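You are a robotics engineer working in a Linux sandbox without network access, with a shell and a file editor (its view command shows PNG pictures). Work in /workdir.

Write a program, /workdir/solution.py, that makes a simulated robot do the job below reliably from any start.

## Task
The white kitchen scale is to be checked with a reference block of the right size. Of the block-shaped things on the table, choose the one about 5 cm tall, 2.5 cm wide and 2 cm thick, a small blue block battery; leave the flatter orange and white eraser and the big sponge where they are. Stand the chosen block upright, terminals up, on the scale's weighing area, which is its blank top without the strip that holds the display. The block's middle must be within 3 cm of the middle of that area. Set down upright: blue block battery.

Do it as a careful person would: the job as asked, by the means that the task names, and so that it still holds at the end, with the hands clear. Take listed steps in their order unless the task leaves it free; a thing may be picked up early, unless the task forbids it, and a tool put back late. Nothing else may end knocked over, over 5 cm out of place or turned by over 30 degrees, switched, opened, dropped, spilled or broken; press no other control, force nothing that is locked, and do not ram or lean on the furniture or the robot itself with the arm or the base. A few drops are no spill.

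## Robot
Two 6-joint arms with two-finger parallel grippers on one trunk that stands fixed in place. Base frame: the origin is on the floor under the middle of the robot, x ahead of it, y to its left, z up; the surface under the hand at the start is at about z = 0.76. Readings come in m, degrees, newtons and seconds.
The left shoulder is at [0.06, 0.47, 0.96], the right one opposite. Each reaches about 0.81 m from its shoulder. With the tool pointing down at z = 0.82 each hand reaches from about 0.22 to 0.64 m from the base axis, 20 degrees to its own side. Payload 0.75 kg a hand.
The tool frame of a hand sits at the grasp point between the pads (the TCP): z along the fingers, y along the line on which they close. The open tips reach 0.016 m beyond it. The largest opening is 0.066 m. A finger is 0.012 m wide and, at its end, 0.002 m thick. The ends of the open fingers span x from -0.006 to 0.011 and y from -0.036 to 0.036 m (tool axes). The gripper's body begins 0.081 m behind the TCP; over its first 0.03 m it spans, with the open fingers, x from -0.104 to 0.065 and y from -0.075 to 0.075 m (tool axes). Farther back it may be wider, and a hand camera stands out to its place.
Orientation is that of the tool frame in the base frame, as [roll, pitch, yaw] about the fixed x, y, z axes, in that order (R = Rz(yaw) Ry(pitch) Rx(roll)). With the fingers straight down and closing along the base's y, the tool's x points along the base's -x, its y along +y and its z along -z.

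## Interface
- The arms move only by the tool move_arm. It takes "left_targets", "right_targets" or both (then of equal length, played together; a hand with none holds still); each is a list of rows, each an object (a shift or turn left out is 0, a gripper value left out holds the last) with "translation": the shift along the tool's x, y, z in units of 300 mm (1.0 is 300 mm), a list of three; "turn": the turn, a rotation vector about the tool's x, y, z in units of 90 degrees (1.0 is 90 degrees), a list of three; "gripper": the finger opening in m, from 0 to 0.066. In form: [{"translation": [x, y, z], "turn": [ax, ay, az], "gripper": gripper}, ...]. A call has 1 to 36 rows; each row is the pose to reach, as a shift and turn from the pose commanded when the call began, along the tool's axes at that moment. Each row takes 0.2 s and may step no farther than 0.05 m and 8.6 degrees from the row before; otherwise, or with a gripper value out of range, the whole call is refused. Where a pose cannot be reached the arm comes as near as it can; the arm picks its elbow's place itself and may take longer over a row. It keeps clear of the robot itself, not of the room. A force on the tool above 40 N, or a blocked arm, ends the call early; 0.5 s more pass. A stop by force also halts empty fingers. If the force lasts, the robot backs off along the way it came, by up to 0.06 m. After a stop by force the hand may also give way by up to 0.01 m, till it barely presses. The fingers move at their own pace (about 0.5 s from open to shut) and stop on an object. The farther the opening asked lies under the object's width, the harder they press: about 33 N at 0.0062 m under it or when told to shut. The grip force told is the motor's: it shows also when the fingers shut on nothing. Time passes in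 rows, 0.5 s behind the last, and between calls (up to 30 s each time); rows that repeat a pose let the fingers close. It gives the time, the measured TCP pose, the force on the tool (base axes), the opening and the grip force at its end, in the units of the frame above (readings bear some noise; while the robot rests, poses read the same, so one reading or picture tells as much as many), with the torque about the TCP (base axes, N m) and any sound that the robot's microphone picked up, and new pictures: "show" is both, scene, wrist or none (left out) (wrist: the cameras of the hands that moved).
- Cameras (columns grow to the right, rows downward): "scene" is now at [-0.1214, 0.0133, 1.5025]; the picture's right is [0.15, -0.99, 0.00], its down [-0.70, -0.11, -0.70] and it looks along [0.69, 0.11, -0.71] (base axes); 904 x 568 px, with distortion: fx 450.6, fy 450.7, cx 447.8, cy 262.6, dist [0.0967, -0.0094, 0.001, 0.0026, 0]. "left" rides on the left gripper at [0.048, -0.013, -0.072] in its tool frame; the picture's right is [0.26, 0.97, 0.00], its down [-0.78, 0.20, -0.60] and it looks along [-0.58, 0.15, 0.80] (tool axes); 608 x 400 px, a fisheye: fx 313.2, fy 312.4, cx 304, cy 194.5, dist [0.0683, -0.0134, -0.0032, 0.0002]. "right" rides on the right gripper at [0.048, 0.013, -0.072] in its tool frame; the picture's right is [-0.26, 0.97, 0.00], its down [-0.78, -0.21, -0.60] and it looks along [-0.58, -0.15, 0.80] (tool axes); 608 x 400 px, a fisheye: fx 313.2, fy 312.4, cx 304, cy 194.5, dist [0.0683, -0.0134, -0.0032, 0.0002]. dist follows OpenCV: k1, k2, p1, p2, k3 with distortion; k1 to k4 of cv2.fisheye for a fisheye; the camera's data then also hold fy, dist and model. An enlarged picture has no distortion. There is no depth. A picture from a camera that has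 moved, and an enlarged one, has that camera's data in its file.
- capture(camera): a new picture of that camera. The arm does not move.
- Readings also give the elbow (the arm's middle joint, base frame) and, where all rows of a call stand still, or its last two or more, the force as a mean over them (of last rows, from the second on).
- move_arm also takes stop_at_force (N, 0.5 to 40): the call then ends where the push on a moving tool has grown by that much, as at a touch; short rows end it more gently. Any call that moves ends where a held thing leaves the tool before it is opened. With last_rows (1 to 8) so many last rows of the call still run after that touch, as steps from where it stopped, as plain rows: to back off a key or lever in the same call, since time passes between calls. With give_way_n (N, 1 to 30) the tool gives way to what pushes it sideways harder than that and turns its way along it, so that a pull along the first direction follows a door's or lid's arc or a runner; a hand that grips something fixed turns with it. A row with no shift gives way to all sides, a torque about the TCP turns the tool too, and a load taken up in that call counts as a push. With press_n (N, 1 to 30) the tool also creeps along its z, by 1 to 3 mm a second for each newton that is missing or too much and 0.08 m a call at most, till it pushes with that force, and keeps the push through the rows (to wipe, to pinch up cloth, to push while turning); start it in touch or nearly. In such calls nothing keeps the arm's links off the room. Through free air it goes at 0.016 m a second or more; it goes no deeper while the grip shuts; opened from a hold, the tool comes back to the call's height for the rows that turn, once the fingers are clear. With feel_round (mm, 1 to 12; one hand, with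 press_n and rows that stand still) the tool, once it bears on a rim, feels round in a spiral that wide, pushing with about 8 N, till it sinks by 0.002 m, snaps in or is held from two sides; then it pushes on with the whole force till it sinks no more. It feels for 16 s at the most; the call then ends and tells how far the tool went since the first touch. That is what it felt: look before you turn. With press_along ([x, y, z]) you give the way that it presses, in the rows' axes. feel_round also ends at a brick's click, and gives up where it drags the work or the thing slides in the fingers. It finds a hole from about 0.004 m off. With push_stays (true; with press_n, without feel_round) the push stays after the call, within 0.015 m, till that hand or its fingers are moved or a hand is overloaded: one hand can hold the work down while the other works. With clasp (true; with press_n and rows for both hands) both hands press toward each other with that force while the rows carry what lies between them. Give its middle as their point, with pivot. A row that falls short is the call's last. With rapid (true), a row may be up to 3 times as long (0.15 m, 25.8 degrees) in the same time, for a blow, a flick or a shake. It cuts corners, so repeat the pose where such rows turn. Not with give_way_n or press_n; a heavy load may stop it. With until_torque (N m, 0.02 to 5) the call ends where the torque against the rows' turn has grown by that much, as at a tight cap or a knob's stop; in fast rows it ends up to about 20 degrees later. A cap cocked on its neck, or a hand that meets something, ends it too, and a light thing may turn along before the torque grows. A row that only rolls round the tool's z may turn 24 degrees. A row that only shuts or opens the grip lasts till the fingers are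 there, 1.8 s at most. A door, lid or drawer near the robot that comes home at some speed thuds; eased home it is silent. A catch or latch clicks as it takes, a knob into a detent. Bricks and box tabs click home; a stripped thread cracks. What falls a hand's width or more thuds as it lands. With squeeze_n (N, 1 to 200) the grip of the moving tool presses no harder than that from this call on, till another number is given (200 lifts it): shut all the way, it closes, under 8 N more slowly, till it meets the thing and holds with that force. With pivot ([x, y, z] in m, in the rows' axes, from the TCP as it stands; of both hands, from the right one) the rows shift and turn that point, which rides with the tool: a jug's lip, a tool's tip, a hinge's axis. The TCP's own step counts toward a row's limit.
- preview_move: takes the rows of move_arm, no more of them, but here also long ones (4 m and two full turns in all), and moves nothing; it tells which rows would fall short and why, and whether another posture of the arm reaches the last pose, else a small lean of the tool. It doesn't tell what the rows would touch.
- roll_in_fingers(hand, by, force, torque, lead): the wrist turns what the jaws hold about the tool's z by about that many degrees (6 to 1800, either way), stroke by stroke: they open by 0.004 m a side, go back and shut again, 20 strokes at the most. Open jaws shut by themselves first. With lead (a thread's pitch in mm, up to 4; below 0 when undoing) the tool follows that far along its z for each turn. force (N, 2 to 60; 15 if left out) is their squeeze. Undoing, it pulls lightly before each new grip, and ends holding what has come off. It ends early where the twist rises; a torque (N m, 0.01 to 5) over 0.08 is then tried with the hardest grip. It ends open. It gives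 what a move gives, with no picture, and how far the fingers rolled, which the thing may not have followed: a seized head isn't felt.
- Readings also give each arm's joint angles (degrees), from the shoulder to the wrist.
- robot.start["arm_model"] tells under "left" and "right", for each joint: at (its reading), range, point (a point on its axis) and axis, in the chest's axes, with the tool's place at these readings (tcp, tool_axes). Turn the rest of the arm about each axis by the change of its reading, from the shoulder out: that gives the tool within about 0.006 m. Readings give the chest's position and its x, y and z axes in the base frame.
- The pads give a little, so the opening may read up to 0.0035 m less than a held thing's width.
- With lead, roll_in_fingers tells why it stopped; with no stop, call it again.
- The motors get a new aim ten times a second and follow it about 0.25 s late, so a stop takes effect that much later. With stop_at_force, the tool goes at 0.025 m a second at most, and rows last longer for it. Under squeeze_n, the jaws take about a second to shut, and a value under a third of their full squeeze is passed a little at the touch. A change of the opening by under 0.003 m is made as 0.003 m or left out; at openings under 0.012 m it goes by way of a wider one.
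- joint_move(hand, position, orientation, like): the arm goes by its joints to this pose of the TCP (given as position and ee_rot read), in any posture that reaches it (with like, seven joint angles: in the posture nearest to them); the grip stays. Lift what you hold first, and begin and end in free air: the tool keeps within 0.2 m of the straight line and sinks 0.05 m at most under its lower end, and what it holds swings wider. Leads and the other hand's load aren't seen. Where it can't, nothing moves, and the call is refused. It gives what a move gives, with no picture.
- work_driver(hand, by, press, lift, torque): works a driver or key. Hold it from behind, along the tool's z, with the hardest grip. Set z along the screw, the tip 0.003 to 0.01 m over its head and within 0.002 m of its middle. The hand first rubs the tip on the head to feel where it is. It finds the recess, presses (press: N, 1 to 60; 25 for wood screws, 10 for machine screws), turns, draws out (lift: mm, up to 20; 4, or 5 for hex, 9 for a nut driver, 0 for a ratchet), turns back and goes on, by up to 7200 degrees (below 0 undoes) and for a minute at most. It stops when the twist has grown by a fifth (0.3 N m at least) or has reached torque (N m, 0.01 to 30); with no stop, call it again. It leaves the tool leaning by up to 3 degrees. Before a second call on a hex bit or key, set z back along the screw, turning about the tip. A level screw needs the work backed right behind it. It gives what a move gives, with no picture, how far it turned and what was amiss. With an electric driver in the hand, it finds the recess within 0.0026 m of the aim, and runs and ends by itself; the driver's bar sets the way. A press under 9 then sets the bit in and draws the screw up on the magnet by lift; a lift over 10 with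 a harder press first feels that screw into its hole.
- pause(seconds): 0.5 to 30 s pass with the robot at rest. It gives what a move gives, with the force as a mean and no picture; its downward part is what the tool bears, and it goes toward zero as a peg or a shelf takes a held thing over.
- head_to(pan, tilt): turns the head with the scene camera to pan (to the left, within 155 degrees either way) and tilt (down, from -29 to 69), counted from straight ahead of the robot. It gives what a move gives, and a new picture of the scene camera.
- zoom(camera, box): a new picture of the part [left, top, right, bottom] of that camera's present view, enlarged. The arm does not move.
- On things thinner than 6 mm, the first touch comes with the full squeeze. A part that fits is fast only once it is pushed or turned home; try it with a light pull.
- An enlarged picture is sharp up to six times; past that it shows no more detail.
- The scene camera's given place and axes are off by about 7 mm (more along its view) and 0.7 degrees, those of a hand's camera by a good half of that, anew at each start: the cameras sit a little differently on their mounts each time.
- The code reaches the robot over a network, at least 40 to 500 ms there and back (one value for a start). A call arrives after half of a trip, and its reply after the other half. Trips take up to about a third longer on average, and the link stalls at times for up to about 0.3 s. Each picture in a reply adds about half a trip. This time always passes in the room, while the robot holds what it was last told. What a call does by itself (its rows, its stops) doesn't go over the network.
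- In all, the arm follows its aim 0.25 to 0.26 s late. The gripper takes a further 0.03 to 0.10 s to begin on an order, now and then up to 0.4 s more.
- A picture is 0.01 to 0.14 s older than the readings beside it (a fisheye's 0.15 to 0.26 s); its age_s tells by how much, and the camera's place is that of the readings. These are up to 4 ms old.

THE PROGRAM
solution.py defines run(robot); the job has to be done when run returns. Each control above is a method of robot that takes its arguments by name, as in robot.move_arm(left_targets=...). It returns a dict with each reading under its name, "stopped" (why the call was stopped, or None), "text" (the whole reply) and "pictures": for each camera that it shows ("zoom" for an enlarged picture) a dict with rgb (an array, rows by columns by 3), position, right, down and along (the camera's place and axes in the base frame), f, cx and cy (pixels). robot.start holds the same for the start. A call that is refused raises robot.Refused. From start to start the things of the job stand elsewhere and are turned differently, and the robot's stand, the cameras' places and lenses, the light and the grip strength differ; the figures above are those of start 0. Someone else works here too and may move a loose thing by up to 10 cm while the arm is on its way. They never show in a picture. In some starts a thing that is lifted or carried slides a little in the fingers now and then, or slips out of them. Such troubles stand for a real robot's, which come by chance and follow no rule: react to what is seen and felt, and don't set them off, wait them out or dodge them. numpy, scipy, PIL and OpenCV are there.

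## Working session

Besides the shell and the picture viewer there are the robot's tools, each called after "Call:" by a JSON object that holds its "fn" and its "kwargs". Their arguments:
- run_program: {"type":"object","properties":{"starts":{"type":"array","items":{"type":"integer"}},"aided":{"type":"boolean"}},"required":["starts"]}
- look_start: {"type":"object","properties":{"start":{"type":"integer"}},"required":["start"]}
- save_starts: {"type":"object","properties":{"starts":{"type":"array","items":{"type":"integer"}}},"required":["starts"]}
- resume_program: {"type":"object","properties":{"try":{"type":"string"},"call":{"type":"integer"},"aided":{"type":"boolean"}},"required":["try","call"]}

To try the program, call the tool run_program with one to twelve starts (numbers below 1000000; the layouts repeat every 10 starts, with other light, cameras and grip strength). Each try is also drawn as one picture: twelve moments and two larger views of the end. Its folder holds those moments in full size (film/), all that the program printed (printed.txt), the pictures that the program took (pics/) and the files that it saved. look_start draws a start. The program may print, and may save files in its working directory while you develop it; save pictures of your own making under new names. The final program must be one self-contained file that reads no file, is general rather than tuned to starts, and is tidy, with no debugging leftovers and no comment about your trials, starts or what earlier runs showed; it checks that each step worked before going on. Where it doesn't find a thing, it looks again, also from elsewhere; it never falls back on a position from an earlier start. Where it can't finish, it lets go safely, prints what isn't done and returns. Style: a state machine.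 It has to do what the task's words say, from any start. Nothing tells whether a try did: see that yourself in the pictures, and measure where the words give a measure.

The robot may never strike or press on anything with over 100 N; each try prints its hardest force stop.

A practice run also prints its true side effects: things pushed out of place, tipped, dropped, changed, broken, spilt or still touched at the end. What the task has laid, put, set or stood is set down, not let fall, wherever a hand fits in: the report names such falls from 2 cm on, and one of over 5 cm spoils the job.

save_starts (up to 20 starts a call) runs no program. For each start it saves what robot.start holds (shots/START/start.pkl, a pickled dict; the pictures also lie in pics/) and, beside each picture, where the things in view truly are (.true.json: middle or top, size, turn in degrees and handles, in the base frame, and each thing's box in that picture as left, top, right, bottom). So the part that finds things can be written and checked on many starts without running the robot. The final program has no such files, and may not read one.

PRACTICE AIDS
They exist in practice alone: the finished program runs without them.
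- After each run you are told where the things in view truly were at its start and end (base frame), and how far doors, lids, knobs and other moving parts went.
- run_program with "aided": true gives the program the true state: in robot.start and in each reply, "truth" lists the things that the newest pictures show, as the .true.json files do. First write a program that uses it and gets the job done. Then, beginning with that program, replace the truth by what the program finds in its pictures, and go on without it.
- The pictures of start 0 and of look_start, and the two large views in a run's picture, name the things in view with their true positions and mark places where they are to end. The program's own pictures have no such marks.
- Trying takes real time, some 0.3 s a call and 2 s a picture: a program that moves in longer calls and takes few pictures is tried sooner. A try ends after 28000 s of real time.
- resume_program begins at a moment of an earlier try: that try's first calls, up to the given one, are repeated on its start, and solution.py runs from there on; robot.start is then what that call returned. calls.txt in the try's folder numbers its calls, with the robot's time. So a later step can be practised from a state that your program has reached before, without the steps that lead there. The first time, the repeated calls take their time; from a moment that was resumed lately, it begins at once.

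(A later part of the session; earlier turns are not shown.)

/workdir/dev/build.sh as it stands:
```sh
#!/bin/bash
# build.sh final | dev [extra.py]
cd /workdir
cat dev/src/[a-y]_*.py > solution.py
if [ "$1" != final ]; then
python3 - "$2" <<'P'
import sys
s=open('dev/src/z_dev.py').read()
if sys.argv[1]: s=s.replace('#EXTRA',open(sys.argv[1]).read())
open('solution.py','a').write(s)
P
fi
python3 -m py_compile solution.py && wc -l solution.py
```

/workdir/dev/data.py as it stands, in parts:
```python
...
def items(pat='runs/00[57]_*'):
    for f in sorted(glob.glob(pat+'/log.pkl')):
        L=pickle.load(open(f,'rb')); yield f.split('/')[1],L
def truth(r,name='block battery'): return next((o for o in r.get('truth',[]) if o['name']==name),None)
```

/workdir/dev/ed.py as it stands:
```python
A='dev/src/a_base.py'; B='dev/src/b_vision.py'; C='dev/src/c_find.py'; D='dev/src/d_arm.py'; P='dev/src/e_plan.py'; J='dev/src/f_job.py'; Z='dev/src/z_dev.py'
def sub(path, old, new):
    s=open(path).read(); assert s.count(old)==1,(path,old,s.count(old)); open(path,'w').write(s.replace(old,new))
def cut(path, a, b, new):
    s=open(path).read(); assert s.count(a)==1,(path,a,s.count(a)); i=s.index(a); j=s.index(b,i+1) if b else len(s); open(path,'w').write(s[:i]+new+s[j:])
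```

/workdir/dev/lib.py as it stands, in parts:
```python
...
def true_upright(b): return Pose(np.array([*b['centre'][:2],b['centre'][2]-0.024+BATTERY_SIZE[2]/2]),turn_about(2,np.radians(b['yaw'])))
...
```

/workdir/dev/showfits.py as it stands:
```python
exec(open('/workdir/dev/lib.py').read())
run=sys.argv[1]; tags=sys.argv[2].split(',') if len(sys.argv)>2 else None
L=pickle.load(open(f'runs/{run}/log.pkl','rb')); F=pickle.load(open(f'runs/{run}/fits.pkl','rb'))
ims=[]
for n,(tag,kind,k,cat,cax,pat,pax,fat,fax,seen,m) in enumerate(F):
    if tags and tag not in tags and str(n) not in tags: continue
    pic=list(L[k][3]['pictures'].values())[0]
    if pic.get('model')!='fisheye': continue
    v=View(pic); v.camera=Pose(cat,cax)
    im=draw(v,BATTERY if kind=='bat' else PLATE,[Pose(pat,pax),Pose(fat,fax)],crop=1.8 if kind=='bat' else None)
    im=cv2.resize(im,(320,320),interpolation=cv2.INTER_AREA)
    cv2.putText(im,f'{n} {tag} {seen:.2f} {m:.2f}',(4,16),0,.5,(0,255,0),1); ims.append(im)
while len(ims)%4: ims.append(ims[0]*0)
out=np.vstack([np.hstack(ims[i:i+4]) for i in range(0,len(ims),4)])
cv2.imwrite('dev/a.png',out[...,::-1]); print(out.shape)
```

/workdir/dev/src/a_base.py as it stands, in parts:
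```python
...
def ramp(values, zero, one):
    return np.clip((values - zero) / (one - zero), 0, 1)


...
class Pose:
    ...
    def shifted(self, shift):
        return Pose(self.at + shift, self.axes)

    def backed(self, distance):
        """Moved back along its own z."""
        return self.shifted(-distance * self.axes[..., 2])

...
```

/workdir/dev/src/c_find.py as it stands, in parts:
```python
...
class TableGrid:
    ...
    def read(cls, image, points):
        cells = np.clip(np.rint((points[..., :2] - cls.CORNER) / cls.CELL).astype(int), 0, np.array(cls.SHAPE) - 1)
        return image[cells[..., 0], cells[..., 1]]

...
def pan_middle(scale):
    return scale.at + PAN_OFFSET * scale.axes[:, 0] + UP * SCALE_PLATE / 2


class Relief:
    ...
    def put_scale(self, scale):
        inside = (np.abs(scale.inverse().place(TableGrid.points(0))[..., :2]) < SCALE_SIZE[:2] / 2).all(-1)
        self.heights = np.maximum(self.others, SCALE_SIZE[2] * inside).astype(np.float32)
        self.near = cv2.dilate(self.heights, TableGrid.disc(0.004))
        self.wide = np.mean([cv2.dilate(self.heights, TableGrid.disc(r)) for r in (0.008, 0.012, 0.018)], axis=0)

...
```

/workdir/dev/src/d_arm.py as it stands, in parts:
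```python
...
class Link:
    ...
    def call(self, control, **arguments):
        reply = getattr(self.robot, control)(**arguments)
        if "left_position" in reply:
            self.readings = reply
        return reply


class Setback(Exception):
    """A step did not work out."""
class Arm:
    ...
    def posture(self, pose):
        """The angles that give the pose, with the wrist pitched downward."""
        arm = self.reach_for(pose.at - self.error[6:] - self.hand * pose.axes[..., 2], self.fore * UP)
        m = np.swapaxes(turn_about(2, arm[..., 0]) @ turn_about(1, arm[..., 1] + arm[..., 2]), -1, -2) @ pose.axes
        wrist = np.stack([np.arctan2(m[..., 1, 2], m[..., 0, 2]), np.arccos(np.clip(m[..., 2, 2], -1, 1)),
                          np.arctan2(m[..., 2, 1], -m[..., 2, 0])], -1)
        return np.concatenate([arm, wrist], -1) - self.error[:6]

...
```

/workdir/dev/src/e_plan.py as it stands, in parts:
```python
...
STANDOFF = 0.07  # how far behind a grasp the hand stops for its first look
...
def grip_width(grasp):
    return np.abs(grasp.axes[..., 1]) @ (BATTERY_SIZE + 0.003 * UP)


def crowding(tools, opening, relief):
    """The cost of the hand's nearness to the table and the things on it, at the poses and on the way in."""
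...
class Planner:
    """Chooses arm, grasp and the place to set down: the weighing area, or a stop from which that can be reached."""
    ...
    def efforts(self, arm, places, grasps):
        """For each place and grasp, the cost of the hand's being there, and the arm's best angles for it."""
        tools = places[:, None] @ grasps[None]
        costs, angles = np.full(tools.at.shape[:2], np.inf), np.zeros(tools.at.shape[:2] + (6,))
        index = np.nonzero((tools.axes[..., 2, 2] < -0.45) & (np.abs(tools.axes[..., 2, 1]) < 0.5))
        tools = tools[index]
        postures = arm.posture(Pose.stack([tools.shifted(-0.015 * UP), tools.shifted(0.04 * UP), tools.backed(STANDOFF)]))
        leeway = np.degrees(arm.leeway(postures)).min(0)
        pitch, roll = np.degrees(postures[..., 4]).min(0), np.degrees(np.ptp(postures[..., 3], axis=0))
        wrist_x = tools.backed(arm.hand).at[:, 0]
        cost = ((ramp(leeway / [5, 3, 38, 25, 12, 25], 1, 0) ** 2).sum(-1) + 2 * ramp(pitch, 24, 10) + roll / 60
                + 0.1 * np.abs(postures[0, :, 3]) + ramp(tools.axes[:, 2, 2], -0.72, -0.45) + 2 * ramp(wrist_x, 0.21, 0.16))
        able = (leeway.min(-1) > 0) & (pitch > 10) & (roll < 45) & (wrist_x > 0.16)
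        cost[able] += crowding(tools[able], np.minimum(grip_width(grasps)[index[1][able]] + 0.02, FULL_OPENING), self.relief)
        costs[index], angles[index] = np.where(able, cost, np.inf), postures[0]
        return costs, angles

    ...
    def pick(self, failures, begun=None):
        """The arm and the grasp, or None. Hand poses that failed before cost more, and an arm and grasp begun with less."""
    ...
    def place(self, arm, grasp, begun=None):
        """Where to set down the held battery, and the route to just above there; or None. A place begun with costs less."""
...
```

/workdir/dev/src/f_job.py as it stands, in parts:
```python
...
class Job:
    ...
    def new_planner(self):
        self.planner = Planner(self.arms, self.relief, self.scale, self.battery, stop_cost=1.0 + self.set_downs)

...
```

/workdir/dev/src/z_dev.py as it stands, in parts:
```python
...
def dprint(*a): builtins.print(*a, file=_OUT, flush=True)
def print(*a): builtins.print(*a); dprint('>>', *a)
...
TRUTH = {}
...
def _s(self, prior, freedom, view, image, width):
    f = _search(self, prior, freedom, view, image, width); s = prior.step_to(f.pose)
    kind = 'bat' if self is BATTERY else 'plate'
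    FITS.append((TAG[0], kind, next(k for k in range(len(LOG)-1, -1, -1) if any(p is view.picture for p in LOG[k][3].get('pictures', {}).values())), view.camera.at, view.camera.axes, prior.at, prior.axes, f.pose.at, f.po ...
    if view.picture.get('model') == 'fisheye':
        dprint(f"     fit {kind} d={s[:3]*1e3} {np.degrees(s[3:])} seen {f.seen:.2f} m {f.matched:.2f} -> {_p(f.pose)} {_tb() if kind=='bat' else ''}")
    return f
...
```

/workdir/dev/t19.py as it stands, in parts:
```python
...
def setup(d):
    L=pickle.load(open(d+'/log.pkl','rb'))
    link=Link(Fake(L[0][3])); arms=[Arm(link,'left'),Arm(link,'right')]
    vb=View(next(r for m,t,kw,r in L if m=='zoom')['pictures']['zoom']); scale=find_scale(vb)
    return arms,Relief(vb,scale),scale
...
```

```bash
cd /workdir; python3 dev/sum.py 020 31 33 36; grep -A12 "^\[grip" runs/020_start33/out.txt | cut -c1-200; python3 - <<'P'
import pickle,numpy as np
L=pickle.load(open('runs/020_start33/log.pkl','rb'))
for c,t,kw,r in L:
    if c=='move_arm' and t in('close_in','grip','carry'): print(t,r['time_s'],r['right_position'],r['right_force'],r['right_wrist_torque'],r['right_joint angles'],r['right_elbow'])
P
grep -A22 "^\[grip" runs/020_start36/out.txt | cut -c1-200 | grep -v goal | head -12; grep scale runs/020_start36/out.txt
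```

```text
== 020_start31
  judge 5.4 [411, 177, 783] x85 z[0.0, -0.0, 1.0] T[0.42, 0.166, 0.784] y85.0 t0
  grip left [-47, 56, 67, 18, 72, 37] tilt 23 mount-low w 17 at [0. 0. 3.] 0.0164 [0.42, 0.166, 0.784] y86.0 t2
   [-58, 66, 39, 15, 56, 132] touch want 802 got 803 8 steps Fz [3, 5, 8, 7, 4] T[0.43, -0.054, 0.803] y-19.0 t2
  judge 85.8 [421, -43, 801] x-18 z[-0.0, -0.0, 1.0] T[0.43, -0.054, 0.802] y-19.0 t0
   >> Done: the battery stands 10 mm from the middle of the weighing area.
   surv judg plan cali plan appr line clos grip carr carr set_ with surv judg fini
== 020_start33
  judge 4.5 [376, 130, 783] x51 z[0.01, -0.0, 1.0] T[0.37, 0.125, 0.784] y50.0 t0
  grip right [65, 76, 29, -10, 45, 12] tilt 30 cam-low w 17 at [0. 0. 3.] 0.0164 [0.369, 0.125, 0.784] y52.0 t0
   >> Setback in carry: stopped in row 4 (right hand): the force on the tool passed its limit at 40 N (the readings are from after the stop); the commanded pose is now the m
   [53, 49, 73, -23, 30, 34] touch want 801 got 801 9 steps Fz [4, 7, 8, 12, 5] T[0.44, -0.052, 0.802] y29.0 t0
  judge 57.0 [446, -51, 801] x30 z[0.01, -0.0, 1.0] T[0.44, -0.052, 0.802] y29.0 t0
   >> Done: the battery stands 3 mm from the middle of the weighing area.
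   surv judg plan cali plan appr line clos grip carr carr reco carr set_ with surv judg fini
== 020_start36
  judge 4.8 [461, 91, 783] x138 z[-0.0, -0.0, 1.0] T[0.46, 0.092, 0.784] y137.0 t0
  grip right [55, 74, 35, -9, 36, 12] tilt 38 cam-low w 26 at [0. 0. 3.] 0.0251 [0.462, 0.091, 0.784] y137.0 t0
   [52, 61, 53, -34, 85, 120] touch want 803 got 806 8 steps Fz [4, 5, 8, 11, 4] T[0.443, -0.137, 0.802] y30.0 t2
  judge 60.6 [446, -136, 801] x29 z[-0.0, 0.0, 1.0] T[0.444, -0.137, 0.802] y29.0 t0
   >> Done: the battery stands 14 mm from the middle of the weighing area.
   surv judg plan cali plan appr line clos grip carr carr set_ with surv judg fini
[grip] t=27.8 cpu=0.6 right q=[65, 76, 29, -10, 45, 12] gap=0.0164 bat=[376, 130, 783] x51 z[0.01, -0.0, 1.0] T[0.369, 0.125, 0.784] y52.0 t0
     move n=3 z=820.3 e=[0.4 0.9 1.9] dq=[ 0.   0.5 -1.3  0.1  1.1 -0.2]
     fit bat d=[-0.3 -0.   0.1] [-0.4  0.3  0.1] seen 1.00 m 0.94 -> [374, 131, 820] x54 z[0.01, 0.01, 1.0] T[0.37, 0.126, 0.821] y52.0 t0
     fit plate d=[-2.1 -1.3  2.4] [-1.4  0.7 -0.3] seen 1.00 m 0.93 -> [372, 130, 822] x53 z[0.02, 0.02, 1.0] 
[carry] t=29.9 cpu=1.8 right q=[65, 73, 27, -10, 50, 11] gap=0.0164 bat=[376, 130, 783] x51 z[0.01, -0.0, 1.0] T[0.37, 0.127, 0.821] y52.0 t0
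   goal [444, -49, 801] x30 z[0.0, 0.0, 1.0]
     move n=13 z=829.4 e=[-62.7 173.5   4.5] dq=[ 11.8  22.3 -44.4  13.8  19.3 -22.8]
[carry] t=33.3 cpu=0.0 right q=[65, 71, 29, -10, 50, 12] gap=0.0164 bat=[376, 130, 783] x51 z[0.01, -0.0, 1.0] T[0.377, 0.12, 0.83] y51.0 t0
   goal [444, -49, 801] x30 z[0.0, 0.0, 1.0]
>> Setback in carry: stopped in row 4 (right hand): the force on the tool passed its limit at 40 N (the readings are from after the stop); the commanded pose is now the measured one
[recover] t=33.3 cpu=0.0 right q=[65, 71, 29, -10, 50, 12] gap=0.0164 bat=[376, 130, 783] x51 z[0.01, -0.0, 1.0] T[0.377, 0.12, 0.83] y51.0 t0
     move n=13 z=830.1 e=[-0.2  6.   5.2] dq=[ 0.2 -0.1 -0.8  0.9  0.  -0.2]
     fit bat d=[ 0.   0.1 -0. ] [-0.   0.2  0. ] seen 1.00 m 0.96 -> [444, -43, 830] x30 z[-0.0, -0.02, 1.0] T[0.438, -0.045, 0.831] y28.0 t1
close_in 24.1 [0.3557, 0.1233, 0.829] [-12.7, -26.2, 1.4] [0.35, -0.19, 0.04] [65.8, 53.6, 0.0, 53.7, -11.0, 43.1, 13.1] [0.1738, -0.218, 1.0899]
close_in 25.8 [0.3686, 0.1423, 0.7858] [-15.2, -33.2, 4.4] [0.32, -0.23, 0.08] [65.4, 64.4, 0.0, 40.7, -10.2, 45.3, 11.8] [0.1842, -0.2008, 1.036]
grip 27.8 [0.3688, 0.1423, 0.7855] [-14.7, -30.8, 4.2] [0.32, -0.17, 0.07] [65.3, 64.5, 0.0, 40.5, -10.2, 45.4, 11.8] [0.184, -0.201, 1.035]
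carry 29.9 [0.3703, 0.1428, 0.8218] [-1.8, -7.5, -6.7] [0.34, -0.03, 0.04] [65.3, 62.0, 0.0, 38.5, -9.7, 50.1, 11.1] [0.1819, -0.2041, 1.0481]
carry 33.3 [0.3775, 0.1365, 0.8311] [-14.7, -32.3, 1.6] [0.25, -0.23, 0.02] [64.7, 60.1, 0.0, 40.7, -10.4, 49.6, 11.9] [0.184, -0.208, 1.058]
carry 36.8 [0.441, -0.0281, 0.8322] [12.3, 18.1, -6.1] [-0.33, 0.21, -0.16] [53.1, 37.7, 0.0, 84.3, -23.3, 30.3, 34.5] [0.198, -0.2858, 1.1611]
[grip] t=26.4 cpu=0.6 right q=[55, 74, 35, -9, 36, 12] gap=0.0251 bat=[461, 91, 783] x138 z[-0.0, -0.0, 1.0] T[0.462, 0.091, 0.784] y137.0 t0
     move n=3 z=824.9 e=[ 0.5 -0.1  3.8] dq=[-0.  -0.4  0.2  0.1  0.1  0.2]
     fit bat d=[-0.2 -0.1 -0.1] [ 0.5 -0.4  0.1] seen 1.00 m 0.90 -> [464, 91, 822] x138 z[-0.02, -0.03, 1.0] T[0.462, 0.091, 0.823] y136.0 t0
     fit plate d=[-1.1 -0.7  0.8] [-0.1  0.2 -0.1] seen 1.00 m 0.94 -> [463, 91, 823] x138 z[-0.01, -0.02, 1.0] 
[carry] t=28.8 cpu=1.8 right q=[55, 71, 35, -8, 39, 11] gap=0.0251 bat=[461, 91, 783] x138 z[-0.0, -0.0, 1.0] T[0.462, 0.091, 0.823] y136.0 t0
     move n=25 z=826.7 e=[-0.4  1.2 -0.5] dq=[-0.   0.1 -0.3  0.4 -0.  -0.4]
     fit bat d=[-0.4 -1.1  0.2] [-0.6 -0.4 -0.1] seen 1.00 m 0.83 -> [440, -149, 824] x31 z[-0.01, 0.02, 1.0] T[0.441, -0.137, 0.823] y29.0 t1
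     fit plate d=[-0.5 -0.7  0.2] [-1.9 -1.  -0.1] seen 1.00 m 0.99 -> [440, -149, 824] x31 z[-0.02, 0.05, 1.0] 
[carry] t=37.4 cpu=1.7 right q=[52, 61, 53, -34, 85, 120] gap=0.0251 bat=[461, 91, 783] x138 z[-0.0, -0.0, 1.0] T[0.441, -0.137, 0.823] y29.0 t1
     move n=1 z=816.1 e=[ 0.3  0.9 -1.1] dq=[-0.   0.2 -0.2  0.2 -0.1  0. ]
     touch want 803 got 806 [816.9, 813.8, 810.2, 807.2, 807.0, 806.9, 806.8, 807.0] Fz [4, 5, 8, 11, 4] T[0.443, -0.137, 0.802] y30.0 t2
     fit bat d=[ 0.5 -2.8 -2.7] [-6.4 -3.8 -0. ] seen 1.00 m 0.89 -> [443, -151, 801] x31 z[-0.08, 0.12, 0.99] T[0.443, -0.137, 0.802] y30.0 t2
   scale [423, -149, 776] x0 z[0.0, 0.0, 1.0] [0.42, -0.15, 0.769]
   scale [423, -149, 776] x0 z[0.0, 0.0, 1.0] [0.42, -0.15, 0.769]
```

```bash
cd /workdir; sed -i "s/kind = 'bat' if self is BATTERY else 'plate'/kind = 'bat' if self is BATTERY else 'plate' if self is PLATE else 'mir'/" dev/src/z_dev.py; cat dev/t19.py | head -30; python3 - <<'P'
import pickle,glob,numpy as np
rows=[]
for f in sorted(glob.glob('runs/0[12]*/log.pkl')):
    if f[5:8]<'019': continue
    L=pickle.load(open(f,'rb'))
    for c,t,kw,r in L:
        if c=='move_arm':
            s='left' if 'left_targets' in kw else 'right'
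            rows.append((r[s+'_joint angles'][3]-11.3,np.linalg.norm(r[s+'_force'])))
R=np.array(rows)
for a in range(20,70,5):
    m=(R[:,0]>=a)&(R[:,0]<a+5)
    if m.any(): print(a,m.sum(),np.round(np.percentile(R[m,1],[50,90,100]),0))
P
```

```text
exec(open('/workdir/dev/lib.py').read())
class Fake:
    def __init__(s,start): s.start=start
def setup(d):
    L=pickle.load(open(d+'/log.pkl','rb'))
    link=Link(Fake(L[0][3])); arms=[Arm(link,'left'),Arm(link,'right')]
    vb=View(next(r for m,t,kw,r in L if m=='zoom')['pictures']['zoom']); scale=find_scale(vb)
    return arms,Relief(vb,scale),scale
def lying(x,y,zdir,rest,floor=0):
    R=RESTS[rest]; z=R[:,2]; yaw=np.arctan2(zdir[1],zdir[0])-np.arctan2(z[1],z[0])
    return Pose(np.array([x,y,TABLE_Z+floor+rest_height(R)]),turn_about(2,yaw)@R)
if __name__=='__main__':
  for d,b in (('runs/014_start2',lying(.479,.137,(.49,.87),2)),('runs/014_start3',lying(.368,.112,(.87,.5),1))):
    arms,rel,scale=setup(d); P=Planner(arms,rel,scale,b,1.0)
    for arm in arms:
        (here,),(starts,)=P.efforts(arm,b[None],GRASPS); able=np.flatnonzero(np.isfinite(here)); G=GRASPS[able]
        costs,places=P.carries(arm,G,starts[able],False); tot=here[able]+GRASP_COSTS[able]+costs.min(0)
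        for k in np.argsort(tot)[:4]:
            if not np.isfinite(tot[k]): continue
            pl=places[costs[:,k].argmin()]
            print(d,arm.side,round(tot[k],2),'here',round(here[able][k],2),np.degrees(starts[able][k]),np.degrees(arm.posture(pl@G[k])),P.carry_route(arm,G[k],starts[able][k],pl) is not None)
    places,left=P.goals(True)
    for k in 36+np.argsort(left[36:])[:4]: print('  stop',places.at[k]*1e3,places.axes[k][:,2].round(2).tolist(),round(left[k],2))
20 1 [10. 10. 10.]
25 67 [13. 33. 38.]
30 16 [16. 27. 28.]
35 38 [13. 30. 33.]
40 21 [11. 29. 31.]
45 50 [15. 28. 31.]
50 110 [ 8. 22. 27.]
55 23 [15. 23. 26.]
60 31 [16. 21. 26.]
65 28 [ 8. 17. 22.]
```

```bash
cd /workdir; cat > dev/t29.py <<'P'
__name__='x'
exec(open('/workdir/dev/t19.py').read())
for s in range(20,30):
    d=f'runs/019_start{s}'; arms,rel,scale=setup(d); lk=arms[0].link; r0=lk.readings
    L=pickle.load(open(d+'/log.pkl','rb')); b=true_upright(next(truth(r,'block battery') for m,t,kw,r in L if truth(r,'block battery')))
    P=Planner(arms,rel,scale,b,1.0); arm,g=P.pick([]); q=arm.posture(b@g)
    lk.readings=dict(r0); lk.readings[arm.side+'_joint angles']=np.insert(np.degrees(q*arm.sign+arm.zero),2,0)
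    pl,legs=P.place(arm,g); tl=b@g
    print(s,arm.side[0],np.degrees(q).round().astype(int),np.degrees(arm.posture(pl@g)).round().astype(int),'standoff elbow %.0f'%np.degrees(arm.posture(tl.backed(STANDOFF))[2]),'w %.0f tilt %.0f'%(grip_width(g)*1e3,np.degrees(np.arccos(-tl.axes[2,2]))),g.at*1e3,'cost %.1f %.1f'%(P.efforts(arm,b[None],g[None])[0][0,0],P.efforts(arm,pl[None],g[None])[0][0,0]),'crowd %.1f'%crowding(tl[None],grip_width(g)+.02,rel)[0], 'final' if norm(pl.at[:2]-pan_middle(scale)[:2])<.01 else 'STOP')
P
python3 dev/t29.py; cat > /tmp/e.py <<'P'
exec(open('dev/ed.py').read())
sub(P, '''        cost = ((ramp(leeway / [5, 3, 38, 25, 12, 25], 1, 0) ** 2).sum(-1) + 2 * ramp(pitch, 24, 10) + roll / 60
''', '''        cost = (ramp(leeway / [5, 3, 38, 25, 12, 25], 1, 0) ** 2 @ [1, 1, 3.5, 1, 1, 1] + 2 * ramp(pitch, 24, 10) + roll / 60
''')
P
python3 /tmp/e.py; echo; python3 dev/t29.py
```

```text
20 l [-51  45  87   7  34 -20] [-55  71  31   4  63 -16] standoff elbow 89 w 17 tilt 15 [0. 0. 3.] cost 0.0 0.2 crowd 0.0 final
21 l [-49  62  56  21  84  40] [-59  68  42  20  46 140] standoff elbow 43 w 17 tilt 30 [0. 0. 3.] cost 0.1 0.1 crowd 0.0 final
22 l [ -52   59   68   59   50 -106] [-59  76  29  13  30 -18] standoff elbow 73 w 17 tilt 45 [ 0.  0. 10.] cost 0.2 0.4 crowd 0.0 final
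23 r [ 65  72  37 -11  42  21] [ 52  50  77 -24  27  41] standoff elbow 53 w 17 tilt 30 [0. 0. 3.] cost 0.1 0.1 crowd 0.0 final
24 r [ 60  70  40  14  42 -27] [ 43  54  70   8  27 -14] standoff elbow 54 w 26 tilt 30 [0. 0. 3.] cost 0.1 0.0 crowd 0.0 final
25 l [ -55   65   56   36   89 -134] [-62  77  27  15  32 -21] standoff elbow 43 w 17 tilt 45 [ 9.9  0.  12.9] cost 0.1 0.4 crowd 0.0 final
26 r [ 56  72  40 -11  32  16] [ 54  62  55 -34  81 125] standoff elbow 58 w 26 tilt 38 [0. 0. 3.] cost 0.1 0.1 crowd 0.0 final
27 l [-17  59  66 -43  64 -66] [ -51   71   38  -27   40 -135] standoff elbow 64 w 26 tilt 38 [0. 0. 3.] cost 0.1 0.2 crowd 0.0 final
28 l [-32  47  82   3  36 -10] [-54  68  36   1  60  -5] standoff elbow 84 w 17 tilt 15 [0. 0. 3.] cost 0.0 0.1 crowd 0.0 final
29 l [-18  50  86 -69  41 115] [-55  74  33 -20  31  28] standoff elbow 92 w 17 tilt 45 [ 3.5  0.  13.5] cost 0.5 0.3 crowd 0.2 final

20 r [62 71 36 -4 50  9] [49 52 71  1 35 -2] standoff elbow 48 w 26 tilt 23 [0. 0. 3.] cost 0.2 0.0 crowd 0.0 final
21 l [-49  62  56  21  84  40] [-59  68  42  20  46 140] standoff elbow 43 w 17 tilt 30 [0. 0. 3.] cost 0.1 0.1 crowd 0.0 final
22 l [ -52   59   68   59   50 -106] [-59  76  29  13  30 -18] standoff elbow 73 w 17 tilt 45 [ 0.  0. 10.] cost 0.2 0.8 crowd 0.0 final
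23 l [-60  54  73  31  67  55] [-59  66  44  25  48 127] standoff elbow 67 w 17 tilt 30 [0. 0. 3.] cost 0.1 0.1 crowd 0.0 final
24 r [ 60  70  40  14  42 -27] [ 43  54  70   8  27 -14] standoff elbow 54 w 26 tilt 30 [0. 0. 3.] cost 0.1 0.0 crowd 0.0 final
25 l [ -55   65   56   36   89 -134] [-62  77  27  15  32 -21] standoff elbow 43 w 17 tilt 45 [ 9.9  0.  12.9] cost 0.1 0.9 crowd 0.0 final
26 r [ 56  72  40 -11  32  16] [ 54  62  55 -34  81 125] standoff elbow 58 w 26 tilt 38 [0. 0. 3.] cost 0.1 0.1 crowd 0.0 final
27 l [-17  59  66 -43  64 114] [-53  69  43 -19  34  29] standoff elbow 64 w 26 tilt 38 [0. 0. 3.] cost 0.1 0.1 crowd 0.0 final
28 l [-32  47  82   3  36 -10] [-54  68  36   1  60  -5] standoff elbow 84 w 17 tilt 15 [0. 0. 3.] cost 0.0 0.2 crowd 0.0 final
29 l [-18  50  87 -69  42 114] [-55  73  35 -21  30  29] standoff elbow 92 w 17 tilt 45 [ 7.1  0.  17.1] cost 0.3 0.5 crowd 0.0 final
```

```bash
cd /workdir; cat > dev/x_paths.py <<'P'
def prepare(job):
    r = job.link.call('head_to', pan=0, tilt=50)
    yaw = round(TRUTH['block battery']['yaw'])
    case = {-36: 'blind', 85: 'giveup', -164: 'rise', 50: 'unsure', -11: 'grip', -112: 'blind'}.get(yaw)
    dprint('STAGED', case)
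    if case == 'blind':
        fb = job.find_battery
        job.find_battery = lambda view, close: (view.picture.get('model') == 'fisheye') and fb(view, close)
    if case == 'giveup': job.MAX_STEPS = 10
    if case == 'rise':
        tr = job.travel
        def travel(arm, tool):
            if tool is arm.home: raise Setback('staged')
            return tr(arm, tool)
        job.travel = travel
    if case == 'unsure': job.SURE = 1.0
    if case == 'grip':
        g = job.gripping; n = [0]
        def gripping():
            n[0] += 1
            return n[0] > 1 and g()
        job.gripping = gripping
P
dev/build.sh dev dev/x_paths.py
```

```text
1469 solution.py
```

Call:
{"fn": "run_program", "kwargs": {"starts": [40,41,42,43,44,45], "aided": true}}

```text
start 40: the program ran to its end; ended at 92 s after 71 calls; force stops 0; side effects: none; picture: runs/021_start40/film.png
truly, at the start (base frame, m): block battery middle [0.379, 0.098, 0.784], turned -36.0 degrees; kitchen scale pan top [0.438, -0.05, 0.778], turned -90.0 degrees; kitchen scale tare button middle [0.334, -0.105, 0.779], slid to -0.0 (shut 0.0, open 0.002); kitchen scale middle [0.42, -0.05, 0.769], turned -90.0 degrees; pencil eraser middle [0.37, 0.23, 0.766], turned -90.0 degrees; sponge middle [0.43, 0.35, 0.776]; light bulb card middle [0.59, -0.165, 0.762], turned -57.0 degrees; teddy card middle [0.588, 0.261, 0.762], turned -92.0 degrees; battery card middle [0.589, 0.292, 0.762], turned -91.0 degrees; banana peel card middle [0.595, -0.025, 0.762], turned -59.0 degrees; cracked cup card middle [0.625, -0.095, 0.762], turned -89.0 degrees; tomato card middle [0.622, 0.258, 0.762], turned -105.0 degrees; apple core card middle [0.6, -0.3, 0.762], turned -82.0 degrees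; bottle card middle [0.635, -0.235, 0.762], turned -119.0 degrees; toothbrush card middle [0.685, -0.155, 0.762], turned -99.0 degrees
truly, at the end (base frame, m): block battery middle [0.441, -0.052, 0.802], turned -61.0 degrees; kitchen scale pan top [0.438, -0.05, 0.778], turned -90.0 degrees; sponge middle [0.43, 0.35, 0.776]; pencil eraser middle [0.37, 0.23, 0.766], turned -90.0 degrees; kitchen scale tare button middle [0.334, -0.105, 0.779], slid to -0.0 (shut 0.0, open 0.002); battery card middle [0.589, 0.292, 0.762], turned -91.0 degrees; apple core card middle [0.6, -0.3, 0.762], turned -82.0 degrees; teddy card middle [0.588, 0.261, 0.762], turned -92.0 degrees; tomato card middle [0.622, 0.258, 0.762], turned -105.0 degrees; fish bone card middle [0.671, -0.427, 0.763], turned -83.0 degrees; plaster card middle [0.671, -0.476, 0.763], turned -89.0 degrees; bottle card middle [0.635, -0.235, 0.762], turned -119.0 degrees; paint tin card middle [0.671, -0.525, 0.763], turned -83.0 degrees
truly, parts that move: kitchen scale tare button slides from 0 (shut) to 2 (open) mm: -0 at the start, -0 to -0 on the way, -0 at the end
Done: the battery stands 4 mm from the middle of the weighing area.

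start 41: the program ran to its end; ended at 37 s after 21 calls; force stops 0; side effects: none; picture: runs/021_start41/film.png
truly, at the start (base frame, m): block battery middle [0.42, 0.166, 0.784], turned 85.0 degrees; kitchen scale pan top [0.438, -0.05, 0.778], turned -90.0 degrees; kitchen scale tare button middle [0.334, -0.105, 0.779], slid to -0.0 (shut 0.0, open 0.002); kitchen scale middle [0.42, -0.05, 0.769], turned -90.0 degrees; pencil eraser middle [0.37, 0.23, 0.766], turned -90.0 degrees; sponge middle [0.43, 0.35, 0.776]; light bulb card middle [0.59, -0.165, 0.762], turned -57.0 degrees; banana peel card middle [0.595, -0.025, 0.762], turned -59.0 degrees; cracked cup card middle [0.625, -0.095, 0.762], turned -89.0 degrees; teddy card middle [0.588, 0.261, 0.762], turned -92.0 degrees; battery card middle [0.589, 0.292, 0.762], turned -91.0 degrees; tomato card middle [0.622, 0.258, 0.762], turned -105.0 degrees; bottle card middle [0.635, -0.235, 0.762], turned -119.0 degrees; apple core card middle [0.6, -0.3, 0.762], turned -82.0 degrees; toothbrush card middle [0.685, -0.155, 0.762], turned -99.0 degrees
truly, at the end (base frame, m): block battery middle [0.42, 0.166, 0.784], turned 85.0 degrees; kitchen scale pan top [0.438, -0.05, 0.778], turned -90.0 degrees; sponge middle [0.43, 0.35, 0.776]; pencil eraser middle [0.37, 0.23, 0.766], turned -90.0 degrees; battery card middle [0.589, 0.292, 0.762], turned -91.0 degrees; kitchen scale tare button middle [0.334, -0.105, 0.779], slid to -0.0 (shut 0.0, open 0.002); apple core card middle [0.6, -0.3, 0.762], turned -82.0 degrees; teddy card middle [0.588, 0.261, 0.762], turned -92.0 degrees; tomato card middle [0.622, 0.258, 0.762], turned -105.0 degrees; fish bone card middle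 [0.671, -0.427, 0.763], turned -83.0 degrees; plaster card middle [0.671, -0.476, 0.763], turned -89.0 degrees; paint tin card middle [0.671, -0.525, 0.763], turned -83.0 degrees; bottle card middle [0.635, -0.235, 0.762], turned -119.0 degrees
truly, parts that move: kitchen scale tare button slides from 0 (shut) to 2 (open) mm: -0 at the start, -0 to -0 on the way, -0 at the end
Setback in approach: the battery seems to have been moved
Not done: the battery has not been stood on the scale's weighing area; it took too many steps

start 42: the program ran to its end; ended at 71 s after 48 calls; force stops 0; side effects: none; picture: runs/021_start42/film.png
truly, at the start (base frame, m): block battery middle [0.507, 0.115, 0.784], turned -164.0 degrees; kitchen scale pan top [0.438, -0.15, 0.778], turned -90.0 degrees; kitchen scale tare button middle [0.334, -0.205, 0.779], slid to -0.0 (shut 0.0, open 0.002); kitchen scale middle [0.42, -0.15, 0.769], turned -90.0 degrees; pencil eraser middle [0.37, 0.13, 0.766], turned -90.0 degrees; sponge middle [0.43, 0.25, 0.776]; banana peel card middle [0.595, -0.125, 0.762], turned -59.0 degrees; light bulb card middle [0.59, -0.265, 0.762], turned -57.0 degrees; cracked cup card middle [0.625, -0.195, 0.762], turned -89.0 degrees; teddy card middle [0.588, 0.161, 0.762], turned -92.0 degrees
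truly, at the end (base frame, m): block battery middle [0.437, -0.15, 0.802], turned 129.0 degrees; kitchen scale pan top [0.438, -0.15, 0.778], turned -90.0 degrees; sponge middle [0.43, 0.25, 0.776]; kitchen scale tare button middle [0.334, -0.205, 0.779], slid to -0.0 (shut 0.0, open 0.002); kitchen scale middle [0.42, -0.15, 0.769], turned -90.0 degrees; apple core card middle [0.6, -0.4, 0.762], turned -82.0 degrees; pencil eraser middle [0.37, 0.13, 0.766], turned -90.0 degrees; light bulb card middle [0.59, -0.265, 0.762], turned -57.0 degrees; bottle card middle [0.635, -0.335, 0.762], turned -119.0 degrees; battery card middle [0.589, 0.192, 0.762], turned -91.0 degrees
truly, parts that move: kitchen scale tare button slides from 0 (shut) to 2 (open) mm: -0 at the start, -0 to -0 on the way, -0 at the end
Done: the battery stands 1 mm from the middle of the weighing area.

start 43: the program ran to its end; ended at 60 s after 49 calls; force stops 0; side effects: none; picture: runs/021_start43/film.png
truly, at the start (base frame, m): block battery middle [0.37, 0.125, 0.784], turned 49.0 degrees; kitchen scale pan top [0.438, -0.05, 0.778], turned -90.0 degrees; kitchen scale tare button middle [0.334, -0.105, 0.779], slid to -0.0 (shut 0.0, open 0.002); kitchen scale middle [0.42, -0.05, 0.769], turned -90.0 degrees; pencil eraser middle [0.37, 0.23, 0.766], turned -90.0 degrees; light bulb card middle [0.59, -0.165, 0.762], turned -57.0 degrees; banana peel card middle [0.595, -0.025, 0.762], turned -59.0 degrees; sponge middle [0.43, 0.35, 0.776]; cracked cup card middle [0.625, -0.095, 0.762], turned -89.0 degrees; bottle card middle [0.635, -0.235, 0.762], turned -119.0 degrees; apple core card middle [0.6, -0.3, 0.762], turned -82.0 degrees; teddy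 card middle [0.588, 0.261, 0.762], turned -92.0 degrees; toothbrush card middle [0.685, -0.155, 0.762], turned -99.0 degrees; battery card middle [0.589, 0.292, 0.762], turned -91.0 degrees
truly, at the end (base frame, m): block battery middle [0.434, -0.045, 0.802], turned -14.0 degrees; kitchen scale pan top [0.438, -0.05, 0.778], turned -90.0 degrees; sponge middle [0.43, 0.35, 0.776]; pencil eraser middle [0.37, 0.23, 0.766], turned -90.0 degrees; battery card middle [0.589, 0.292, 0.762], turned -91.0 degrees; kitchen scale tare button middle [0.334, -0.105, 0.779], slid to -0.0 (shut 0.0, open 0.002); apple core card middle [0.6, -0.3, 0.762], turned -82.0 degrees; teddy card middle [0.588, 0.261, 0.762], turned -92.0 degrees; tomato card middle [0.622, 0.258, 0.762], turned -105.0 degrees; fish bone card middle [0.671, -0.427, 0.763], turned -83.0 degrees; plaster card middle [0.671, -0.476, 0.763], turned -89.0 degrees
truly, parts that move: kitchen scale tare button slides from 0 (shut) to 2 (open) mm: -0 at the start, -0 to -0 on the way, -0 at the end
Done: the battery stands 8 mm from the middle of the weighing area.

start 44: the program ran to its end; ended at 89 s after 70 calls; force stops 0; side effects: none; picture: runs/021_start44/film.png
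truly, at the start (base frame, m): block battery middle [0.365, 0.121, 0.784], turned -11.0 degrees; kitchen scale pan top [0.488, -0.05, 0.778], turned -90.0 degrees; pencil eraser middle [0.42, 0.23, 0.766], turned -90.0 degrees; kitchen scale tare button middle [0.384, -0.105, 0.779], slid to -0.0 (shut 0.0, open 0.002); sponge middle [0.48, 0.35, 0.776]; kitchen scale middle [0.47, -0.05, 0.769], turned -90.0 degrees; teddy card middle [0.638, 0.261, 0.762], turned -92.0 degrees; battery card middle [0.639, 0.292, 0.762], turned -91.0 degrees; tomato card middle [0.672, 0.258, 0.762], turned -105.0 degrees
truly, at the end (base frame, m): block battery middle [0.492, -0.048, 0.802], turned -29.0 degrees; kitchen scale pan top [0.488, -0.05, 0.778], turned -90.0 degrees; sponge middle [0.48, 0.35, 0.776]; pencil eraser middle [0.42, 0.23, 0.766], turned -90.0 degrees; kitchen scale tare button middle [0.384, -0.105, 0.779], slid to -0.0 (shut 0.0, open 0.002); battery card middle [0.639, 0.292, 0.762], turned -91.0 degrees; apple core card middle [0.65, -0.3, 0.762], turned -82.0 degrees; teddy card middle [0.638, 0.261, 0.762], turned -92.0 degrees
truly, parts that move: kitchen scale tare button slides from 0 (shut) to 2 (open) mm: -0 at the start, -0 to -0 on the way, -0 at the end
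Setback in grip: the fingers have not shut on the battery
Done: the battery stands 4 mm from the middle of the weighing area.

start 45: the program ran to its end; ended at 139 s after 107 calls; force stops 0; side effects: none; picture: runs/021_start45/film.png
truly, at the start (base frame, m): block battery middle [0.421, 0.17, 0.784], turned -112.0 degrees; kitchen scale pan top [0.438, -0.15, 0.778], turned -90.0 degrees; kitchen scale tare button middle [0.334, -0.205, 0.779], slid to -0.0 (shut 0.0, open 0.002); kitchen scale middle [0.42, -0.15, 0.769], turned -90.0 degrees; pencil eraser middle [0.37, 0.13, 0.766], turned -90.0 degrees; sponge middle [0.43, 0.25, 0.776]; banana peel card middle [0.595, -0.125, 0.762], turned -59.0 degrees; light bulb card middle [0.59, -0.265, 0.762], turned -57.0 degrees; cracked cup card middle [0.625, -0.195, 0.762], turned -89.0 degrees; bottle card middle [0.635, -0.335, 0.762], turned -119.0 degrees; apple core card middle [0.6, -0.4, 0.762], turned -82.0 degrees; teddy card middle [0.588, 0.161, 0.762], turned -92.0 degrees; toothbrush card middle [0.685, -0.255, 0.762], turned -99.0 degrees; battery card middle [0.589, 0.192, 0.762], turned -91.0 degrees; tomato card middle [0.622, 0.158, 0.762], turned -105.0 degrees; pill card middle [0.71, -0.385, 0.762], turned -69.0 degrees
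truly, at the end (base frame, m): block battery middle [0.438, -0.148, 0.802], turned -140.0 degrees; kitchen scale pan top [0.438, -0.15, 0.778], turned -90.0 degrees; sponge middle [0.43, 0.25, 0.776]; kitchen scale tare button middle [0.334, -0.205, 0.779], slid to -0.0 (shut 0.0, open 0.002); kitchen scale middle [0.42, -0.15, 0.769], turned -90.0 degrees; apple core card middle [0.6, -0.4, 0.762], turned -82.0 degrees; pencil eraser middle [0.37, 0.13, 0.766], turned -90.0 degrees; light bulb card middle [0.59, -0.265, 0.762], turned -57.0 degrees; bottle card middle [0.635, -0.335, 0.762], turned -119.0 degrees; battery card middle [0.589, 0.192, 0.762], turned -91.0 degrees
truly, parts that move: kitchen scale tare button slides from 0 (shut) to 2 (open) mm: -0 at the start, -0 to -0 on the way, -0 at the end
Setback in carry: stopped in row 8 (left hand): the held thing left the tool; the commanded pose is now the measured one
Done: the battery stands 4 mm from the middle of the weighing area.
```

```bash
cd /workdir; python3 dev/sum.py 021
```

```text
== 021_start40
   STAGED blind
  judge 22.9 [382, 91, 783] x-36 z[0.0, 0.0, 1.0] T[0.379, 0.098, 0.784] y-36.0 t0
  grip right [63, 68, 46, -8, 36, 9] tilt 30 cam-low w 26 at [0. 0. 3.] 0.0253 [0.381, 0.097, 0.784] y-37.0 t0
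   [53, 48, 75, -23, 29, 36] touch want 803 got 803 9 steps Fz [4, 7, 9, 10, 3] T[0.441, -0.052, 0.802] y-61.0 t0
  judge 88.5 [445, -62, 801] x-60 z[-0.0, -0.0, 1.0] T[0.441, -0.052, 0.802] y-61.0 t0
   >> Done: the battery stands 4 mm from the middle of the weighing area.
   surv cali sear judg plan cali plan appr line clos grip carr carr set_ with surv sear judg fini
== 021_start41
   STAGED giveup
  judge 5.7 [411, 171, 783] x85 z[-0.01, 0.0, 1.0] T[0.42, 0.166, 0.784] y85.0 t0
   >> Setback in approach: the battery seems to have been moved
  judge 35.0 [411, 171, 783] x85 z[-0.0, 0.0, 1.0] T[0.42, 0.166, 0.784] y85.0 t0
   >> Not done: the battery has not been stood on the scale's weighing area; it took too many steps
   surv judg plan cali plan appr reco with surv judg with give
== 021_start42
   STAGED rise
  judge 6.5 [509, 104, 783] x-168 z[0.0, 0.0, 1.0] T[0.507, 0.115, 0.784] y-164.0 t0
  grip left [-50, 59, 69, 56, 48, -110] tilt 45 cam-low w 17 at [ 3.5  0.  13.5] 0.0163 [0.508, 0.113, 0.784] y-167.0 t0
   [-60, 75, 27, 11, 34, -23] touch want 814 got 814 8 steps Fz [5, 5, 6, 7, 2] T[0.438, -0.15, 0.802] y129.0 t0
  judge 68.6 [437, -163, 801] x127 z[0.01, 0.0, 1.0] T[0.437, -0.15, 0.802] y129.0 t0
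   >> Done: the battery stands 1 mm from the middle of the weighing area.
   surv judg plan cali plan appr line clos grip carr carr set_ with surv judg fini
== 021_start43
   STAGED None
  judge 5.5 [373, 124, 783] x49 z[-0.0, -0.0, 1.0] T[0.37, 0.125, 0.784] y49.0 t0
  grip left [-60, 57, 72, 36, 71, 48] tilt 38 mount-low w 17 at [0. 0. 3.] 0.0163 [0.371, 0.123, 0.784] y44.0 t0
   [-61, 66, 43, 35, 53, 107] touch want 803 got 807 8 steps Fz [6, 6, 8, 8, 5] T[0.434, -0.045, 0.802] y-14.0 t1
  judge 58.5 [435, -43, 801] x-13 z[-0.0, -0.01, 1.0] T[0.434, -0.045, 0.802] y-14.0 t0
   >> Done: the battery stands 8 mm from the middle of the weighing area.
   surv judg plan cali plan appr line clos grip carr carr set_ with surv judg fini
== 021_start44
   STAGED grip
  judge 5.4 [361, 120, 783] x-11 z[-0.0, 0.01, 1.0] T[0.365, 0.121, 0.784] y-11.0 t0
  grip right [60, 72, 38, 14, 41, -25] tilt 30 cam-low w 26 at [0. 0. 3.] 0.0255 [0.366, 0.121, 0.784] y-11.0 t0
   >> Setback in grip: the fingers have not shut on the battery
  judge 36.9 [361, 121, 783] x-12 z[-0.0, 0.01, 1.0] T[0.366, 0.121, 0.784] y-11.0 t0
  grip right [60, 70, 41, 14, 40, 156] tilt 30 mount-low w 26 at [0. 0. 3.] 0.0255 [0.364, 0.122, 0.784] y-10.0 t0
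   [42, 52, 68, 18, 31, 152] touch want 803 got 805 9 steps Fz [5, 6, 7, 8, 4] T[0.491, -0.049, 0.803] y-29.0 t0
  judge 87.8 [489, -49, 801] x-30 z[-0.0, 0.01, 1.0] T[0.492, -0.048, 0.802] y-29.0 t0
   >> Done: the battery stands 4 mm from the middle of the weighing area.
   surv judg plan cali plan appr line clos grip reco with surv judg plan appr line clos grip carr carr set_ with surv judg fini
== 021_start45
   STAGED blind
  judge 24.2 [412, 178, 783] x-114 z[0.0, 0.0, 1.0] T[0.421, 0.17, 0.784] y-112.0 t0
  grip left [-55, 65, 59, 41, 85, -133] tilt 45 cam-low w 17 at [3.5 0.  6.5] 0.0166 [0.424, 0.169, 0.784] y-113.0 t0
   >> Setback in carry: stopped in row 8 (left hand): the held thing left the tool; the commanded pose is now the measured one
  judge 70.2 [445, 138, 768] x169 z[-0.2, -0.98, -0.0] T[0.455, 0.134, 0.769] y167.0 t90
  grip right [54, 76, 36, 31, 31, -55] tilt 45 cam-low w 26 at [ 0.  -9.9 19.9] 0.0259 [0.453, 0.135, 0.769] y166.0 t90
   [60, 57, 60, -48, 82, -61] touch want 820 got 817 10 steps Fz [4, 7, 7, 10, 5] T[0.438, -0.148, 0.802] y-140.0 t1
  judge 134.9 [426, -138, 801] x-138 z[0.0, -0.0, 1.0] T[0.438, -0.148, 0.802] y-140.0 t0
   >> Done: the battery stands 4 mm from the middle of the weighing area.
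   surv cali sear judg plan appr line clos grip carr carr reco with surv sear judg plan cali plan appr line clos grip carr carr set_ with surv sear judg fini
```

```bash
cd /workdir; sed -n 1,24p runs/021_start41/out.txt | cut -c1-220; python3 dev/showfits.py 021_start41 calibrate,approach
```

```text
STAGED giveup
     guesses up783 [112, 396, 262, 303] | flat768 [327, 344, 380, 337]
[survey] t=5.7 cpu=3.2 left q=[-11, -5, 103, 0, 84, 0] gap=0.0659 bat=None T[0.42, 0.166, 0.784] y85.0 t0
[judge] t=5.7 cpu=0.0 left q=[-11, -5, 103, 0, 84, 0] gap=0.0659 bat=[411, 171, 783] x85 z[-0.01, 0.0, 1.0] T[0.42, 0.166, 0.784] y85.0 t0
   scale [412, -43, 776] x0 z[0.0, 0.0, 1.0] [0.42, -0.05, 0.769]
[plan] t=5.7 cpu=0.4 left q=[-11, -5, 103, 0, 84, 0] gap=0.0659 bat=[411, 171, 783] x85 z[-0.01, 0.0, 1.0] T[0.42, 0.166, 0.784] y85.0 t0
   tilt 22 cam-low w 17 at [0. 0. 3.] err [0. 0. 0. 0. 0. 0.] [0. 0. 0.]
     move n=13 z=987.8 e=[1.5 2.5 2.3] dq=[ 0.3 -0.5  0.3  0.2 -0.1 -0. ]
     fit plate d=[  7.  -15.5  -1.4] [-1.5  1.8  2.3] seen 1.00 m 0.70 -> [419, -59, 774] x3 z[0.03, 0.03, 1.0] 
[calibrate] t=13.5 cpu=1.4 left q=[-55, 16, 90, 0, 54, 0] gap=0.0659 bat=[411, 171, 783] x85 z[-0.01, 0.0, 1.0] T[0.42, 0.166, 0.784] y85.0 t0
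[plan] t=13.5 cpu=0.4 left q=[-55, 16, 90, 0, 54, 0] gap=0.0659 bat=[411, 171, 783] x85 z[-0.01, 0.0, 1.0] T[0.42, 0.166, 0.784] y85.0 t0
   tilt 30 cam-low w 17 at [0. 0. 3.] err [-0.2 -0.7  0.2  1.5  1.   2. ] [-4.9  8.3  0.2]
     move n=32 z=842.9 e=[-0.8  0.5 -3.4] dq=[ 0.1  0.   0.7 -0.2 -0.7 -0.1]
     fit bat d=[-1.6 20.3 -4.4] [-0.2  2.8 -0.3] seen 1.00 m 0.98 -> [409, 191, 778] x85 z[0.04, 0.0, 1.0] T[0.42, 0.166, 0.784] y85.0 t0
     fit bat d=[1.9 6.2 9.6] [ 0.5  0.2 -0.4] seen 1.00 m 0.18 -> [424, 180, 778] x103 z[-0.97, -0.22, 0.0] T[0.42, 0.166, 0.784] y85.0 t0
     guesses up783 [174, 571, 437, 378] | flat768 [1259, 1201, 1207, 1191]
[approach] t=22.9 cpu=0.9 left q=[-52, 63, 44, 19, 94, -141] gap=0.0659 bat=[411, 171, 783] x85 z[-0.01, 0.0, 1.0] T[0.42, 0.166, 0.784] y85.0 t0
   tilt 30 cam-low w 17 at [0. 0. 3.] err [-0.2 -0.7  0.2  1.5  1.   2. ] [-4.9  8.3  0.2]
>> Setback in approach: the battery seems to have been moved
[recover] t=22.9 cpu=0.0 left q=[-52, 63, 44, 19, 94, -141] gap=0.0659 bat=[411, 171, 783] x85 z[-0.01, 0.0, 1.0] T[0.42, 0.166, 0.784] y85.0 t0
     move n=6 z=895.9 e=[-0.1  0.2 -2.7] dq=[ 0.2  0.1  0.3 -0.4 -0.3 -0.2]
[withdraw] t=25.9 cpu=0.0 left q=[-54, 66, 27, 18, 108, -138] gap=0.0659 bat=[411, 171, 783] x85 z[-0.01, 0.0, 1.0] T[0.42, 0.166, 0.784] y85.0 t0
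     move n=31 z=1029.6 e=[ 0.6 -1.5 -0.3] dq=[-0.1  0.3 -0.2 -0.2  0.1  0.1]
     guesses up783 [112, 396, 262, 304]
(320, 1280, 3)
```

```bash
cd /workdir; cat > dev/x_paths.py <<'P'
def prepare(job):
    r = job.link.call('head_to', pan=0, tilt=50)
    yaw = TRUTH['block battery']['yaw']
    case = min({-36: 'scale1', 85: 'giveup', -164: 'scale2', 50: 'unsure'}.items(), key=lambda kv: abs(kv[0] - yaw))[1]
    dprint('STAGED', case)
    def shift(d):
        job.scale = job.scale.shifted(np.array(d)); job.relief.put_scale(job.scale); job.new_planner()
    if case == 'giveup':
        job.MAX_SETBACKS = 1
        def set_down(): raise Setback('staged')
        job.set_down = set_down
    if case == 'unsure': job.SURE = 1.0
    if case in ('scale1', 'scale2'):
        name = 'plan' if case == 'scale1' else 'grip'
        fn = getattr(job, name); n = [0]
        def state():
            n[0] += 1
            if n[0] == 1: shift([0.04, -0.05, 0] if case == 'scale1' else [0.03, 0.07, 0])
            return fn()
        setattr(job, name, state)
P
dev/build.sh dev dev/x_paths.py
```

```text
1467 solution.py
```

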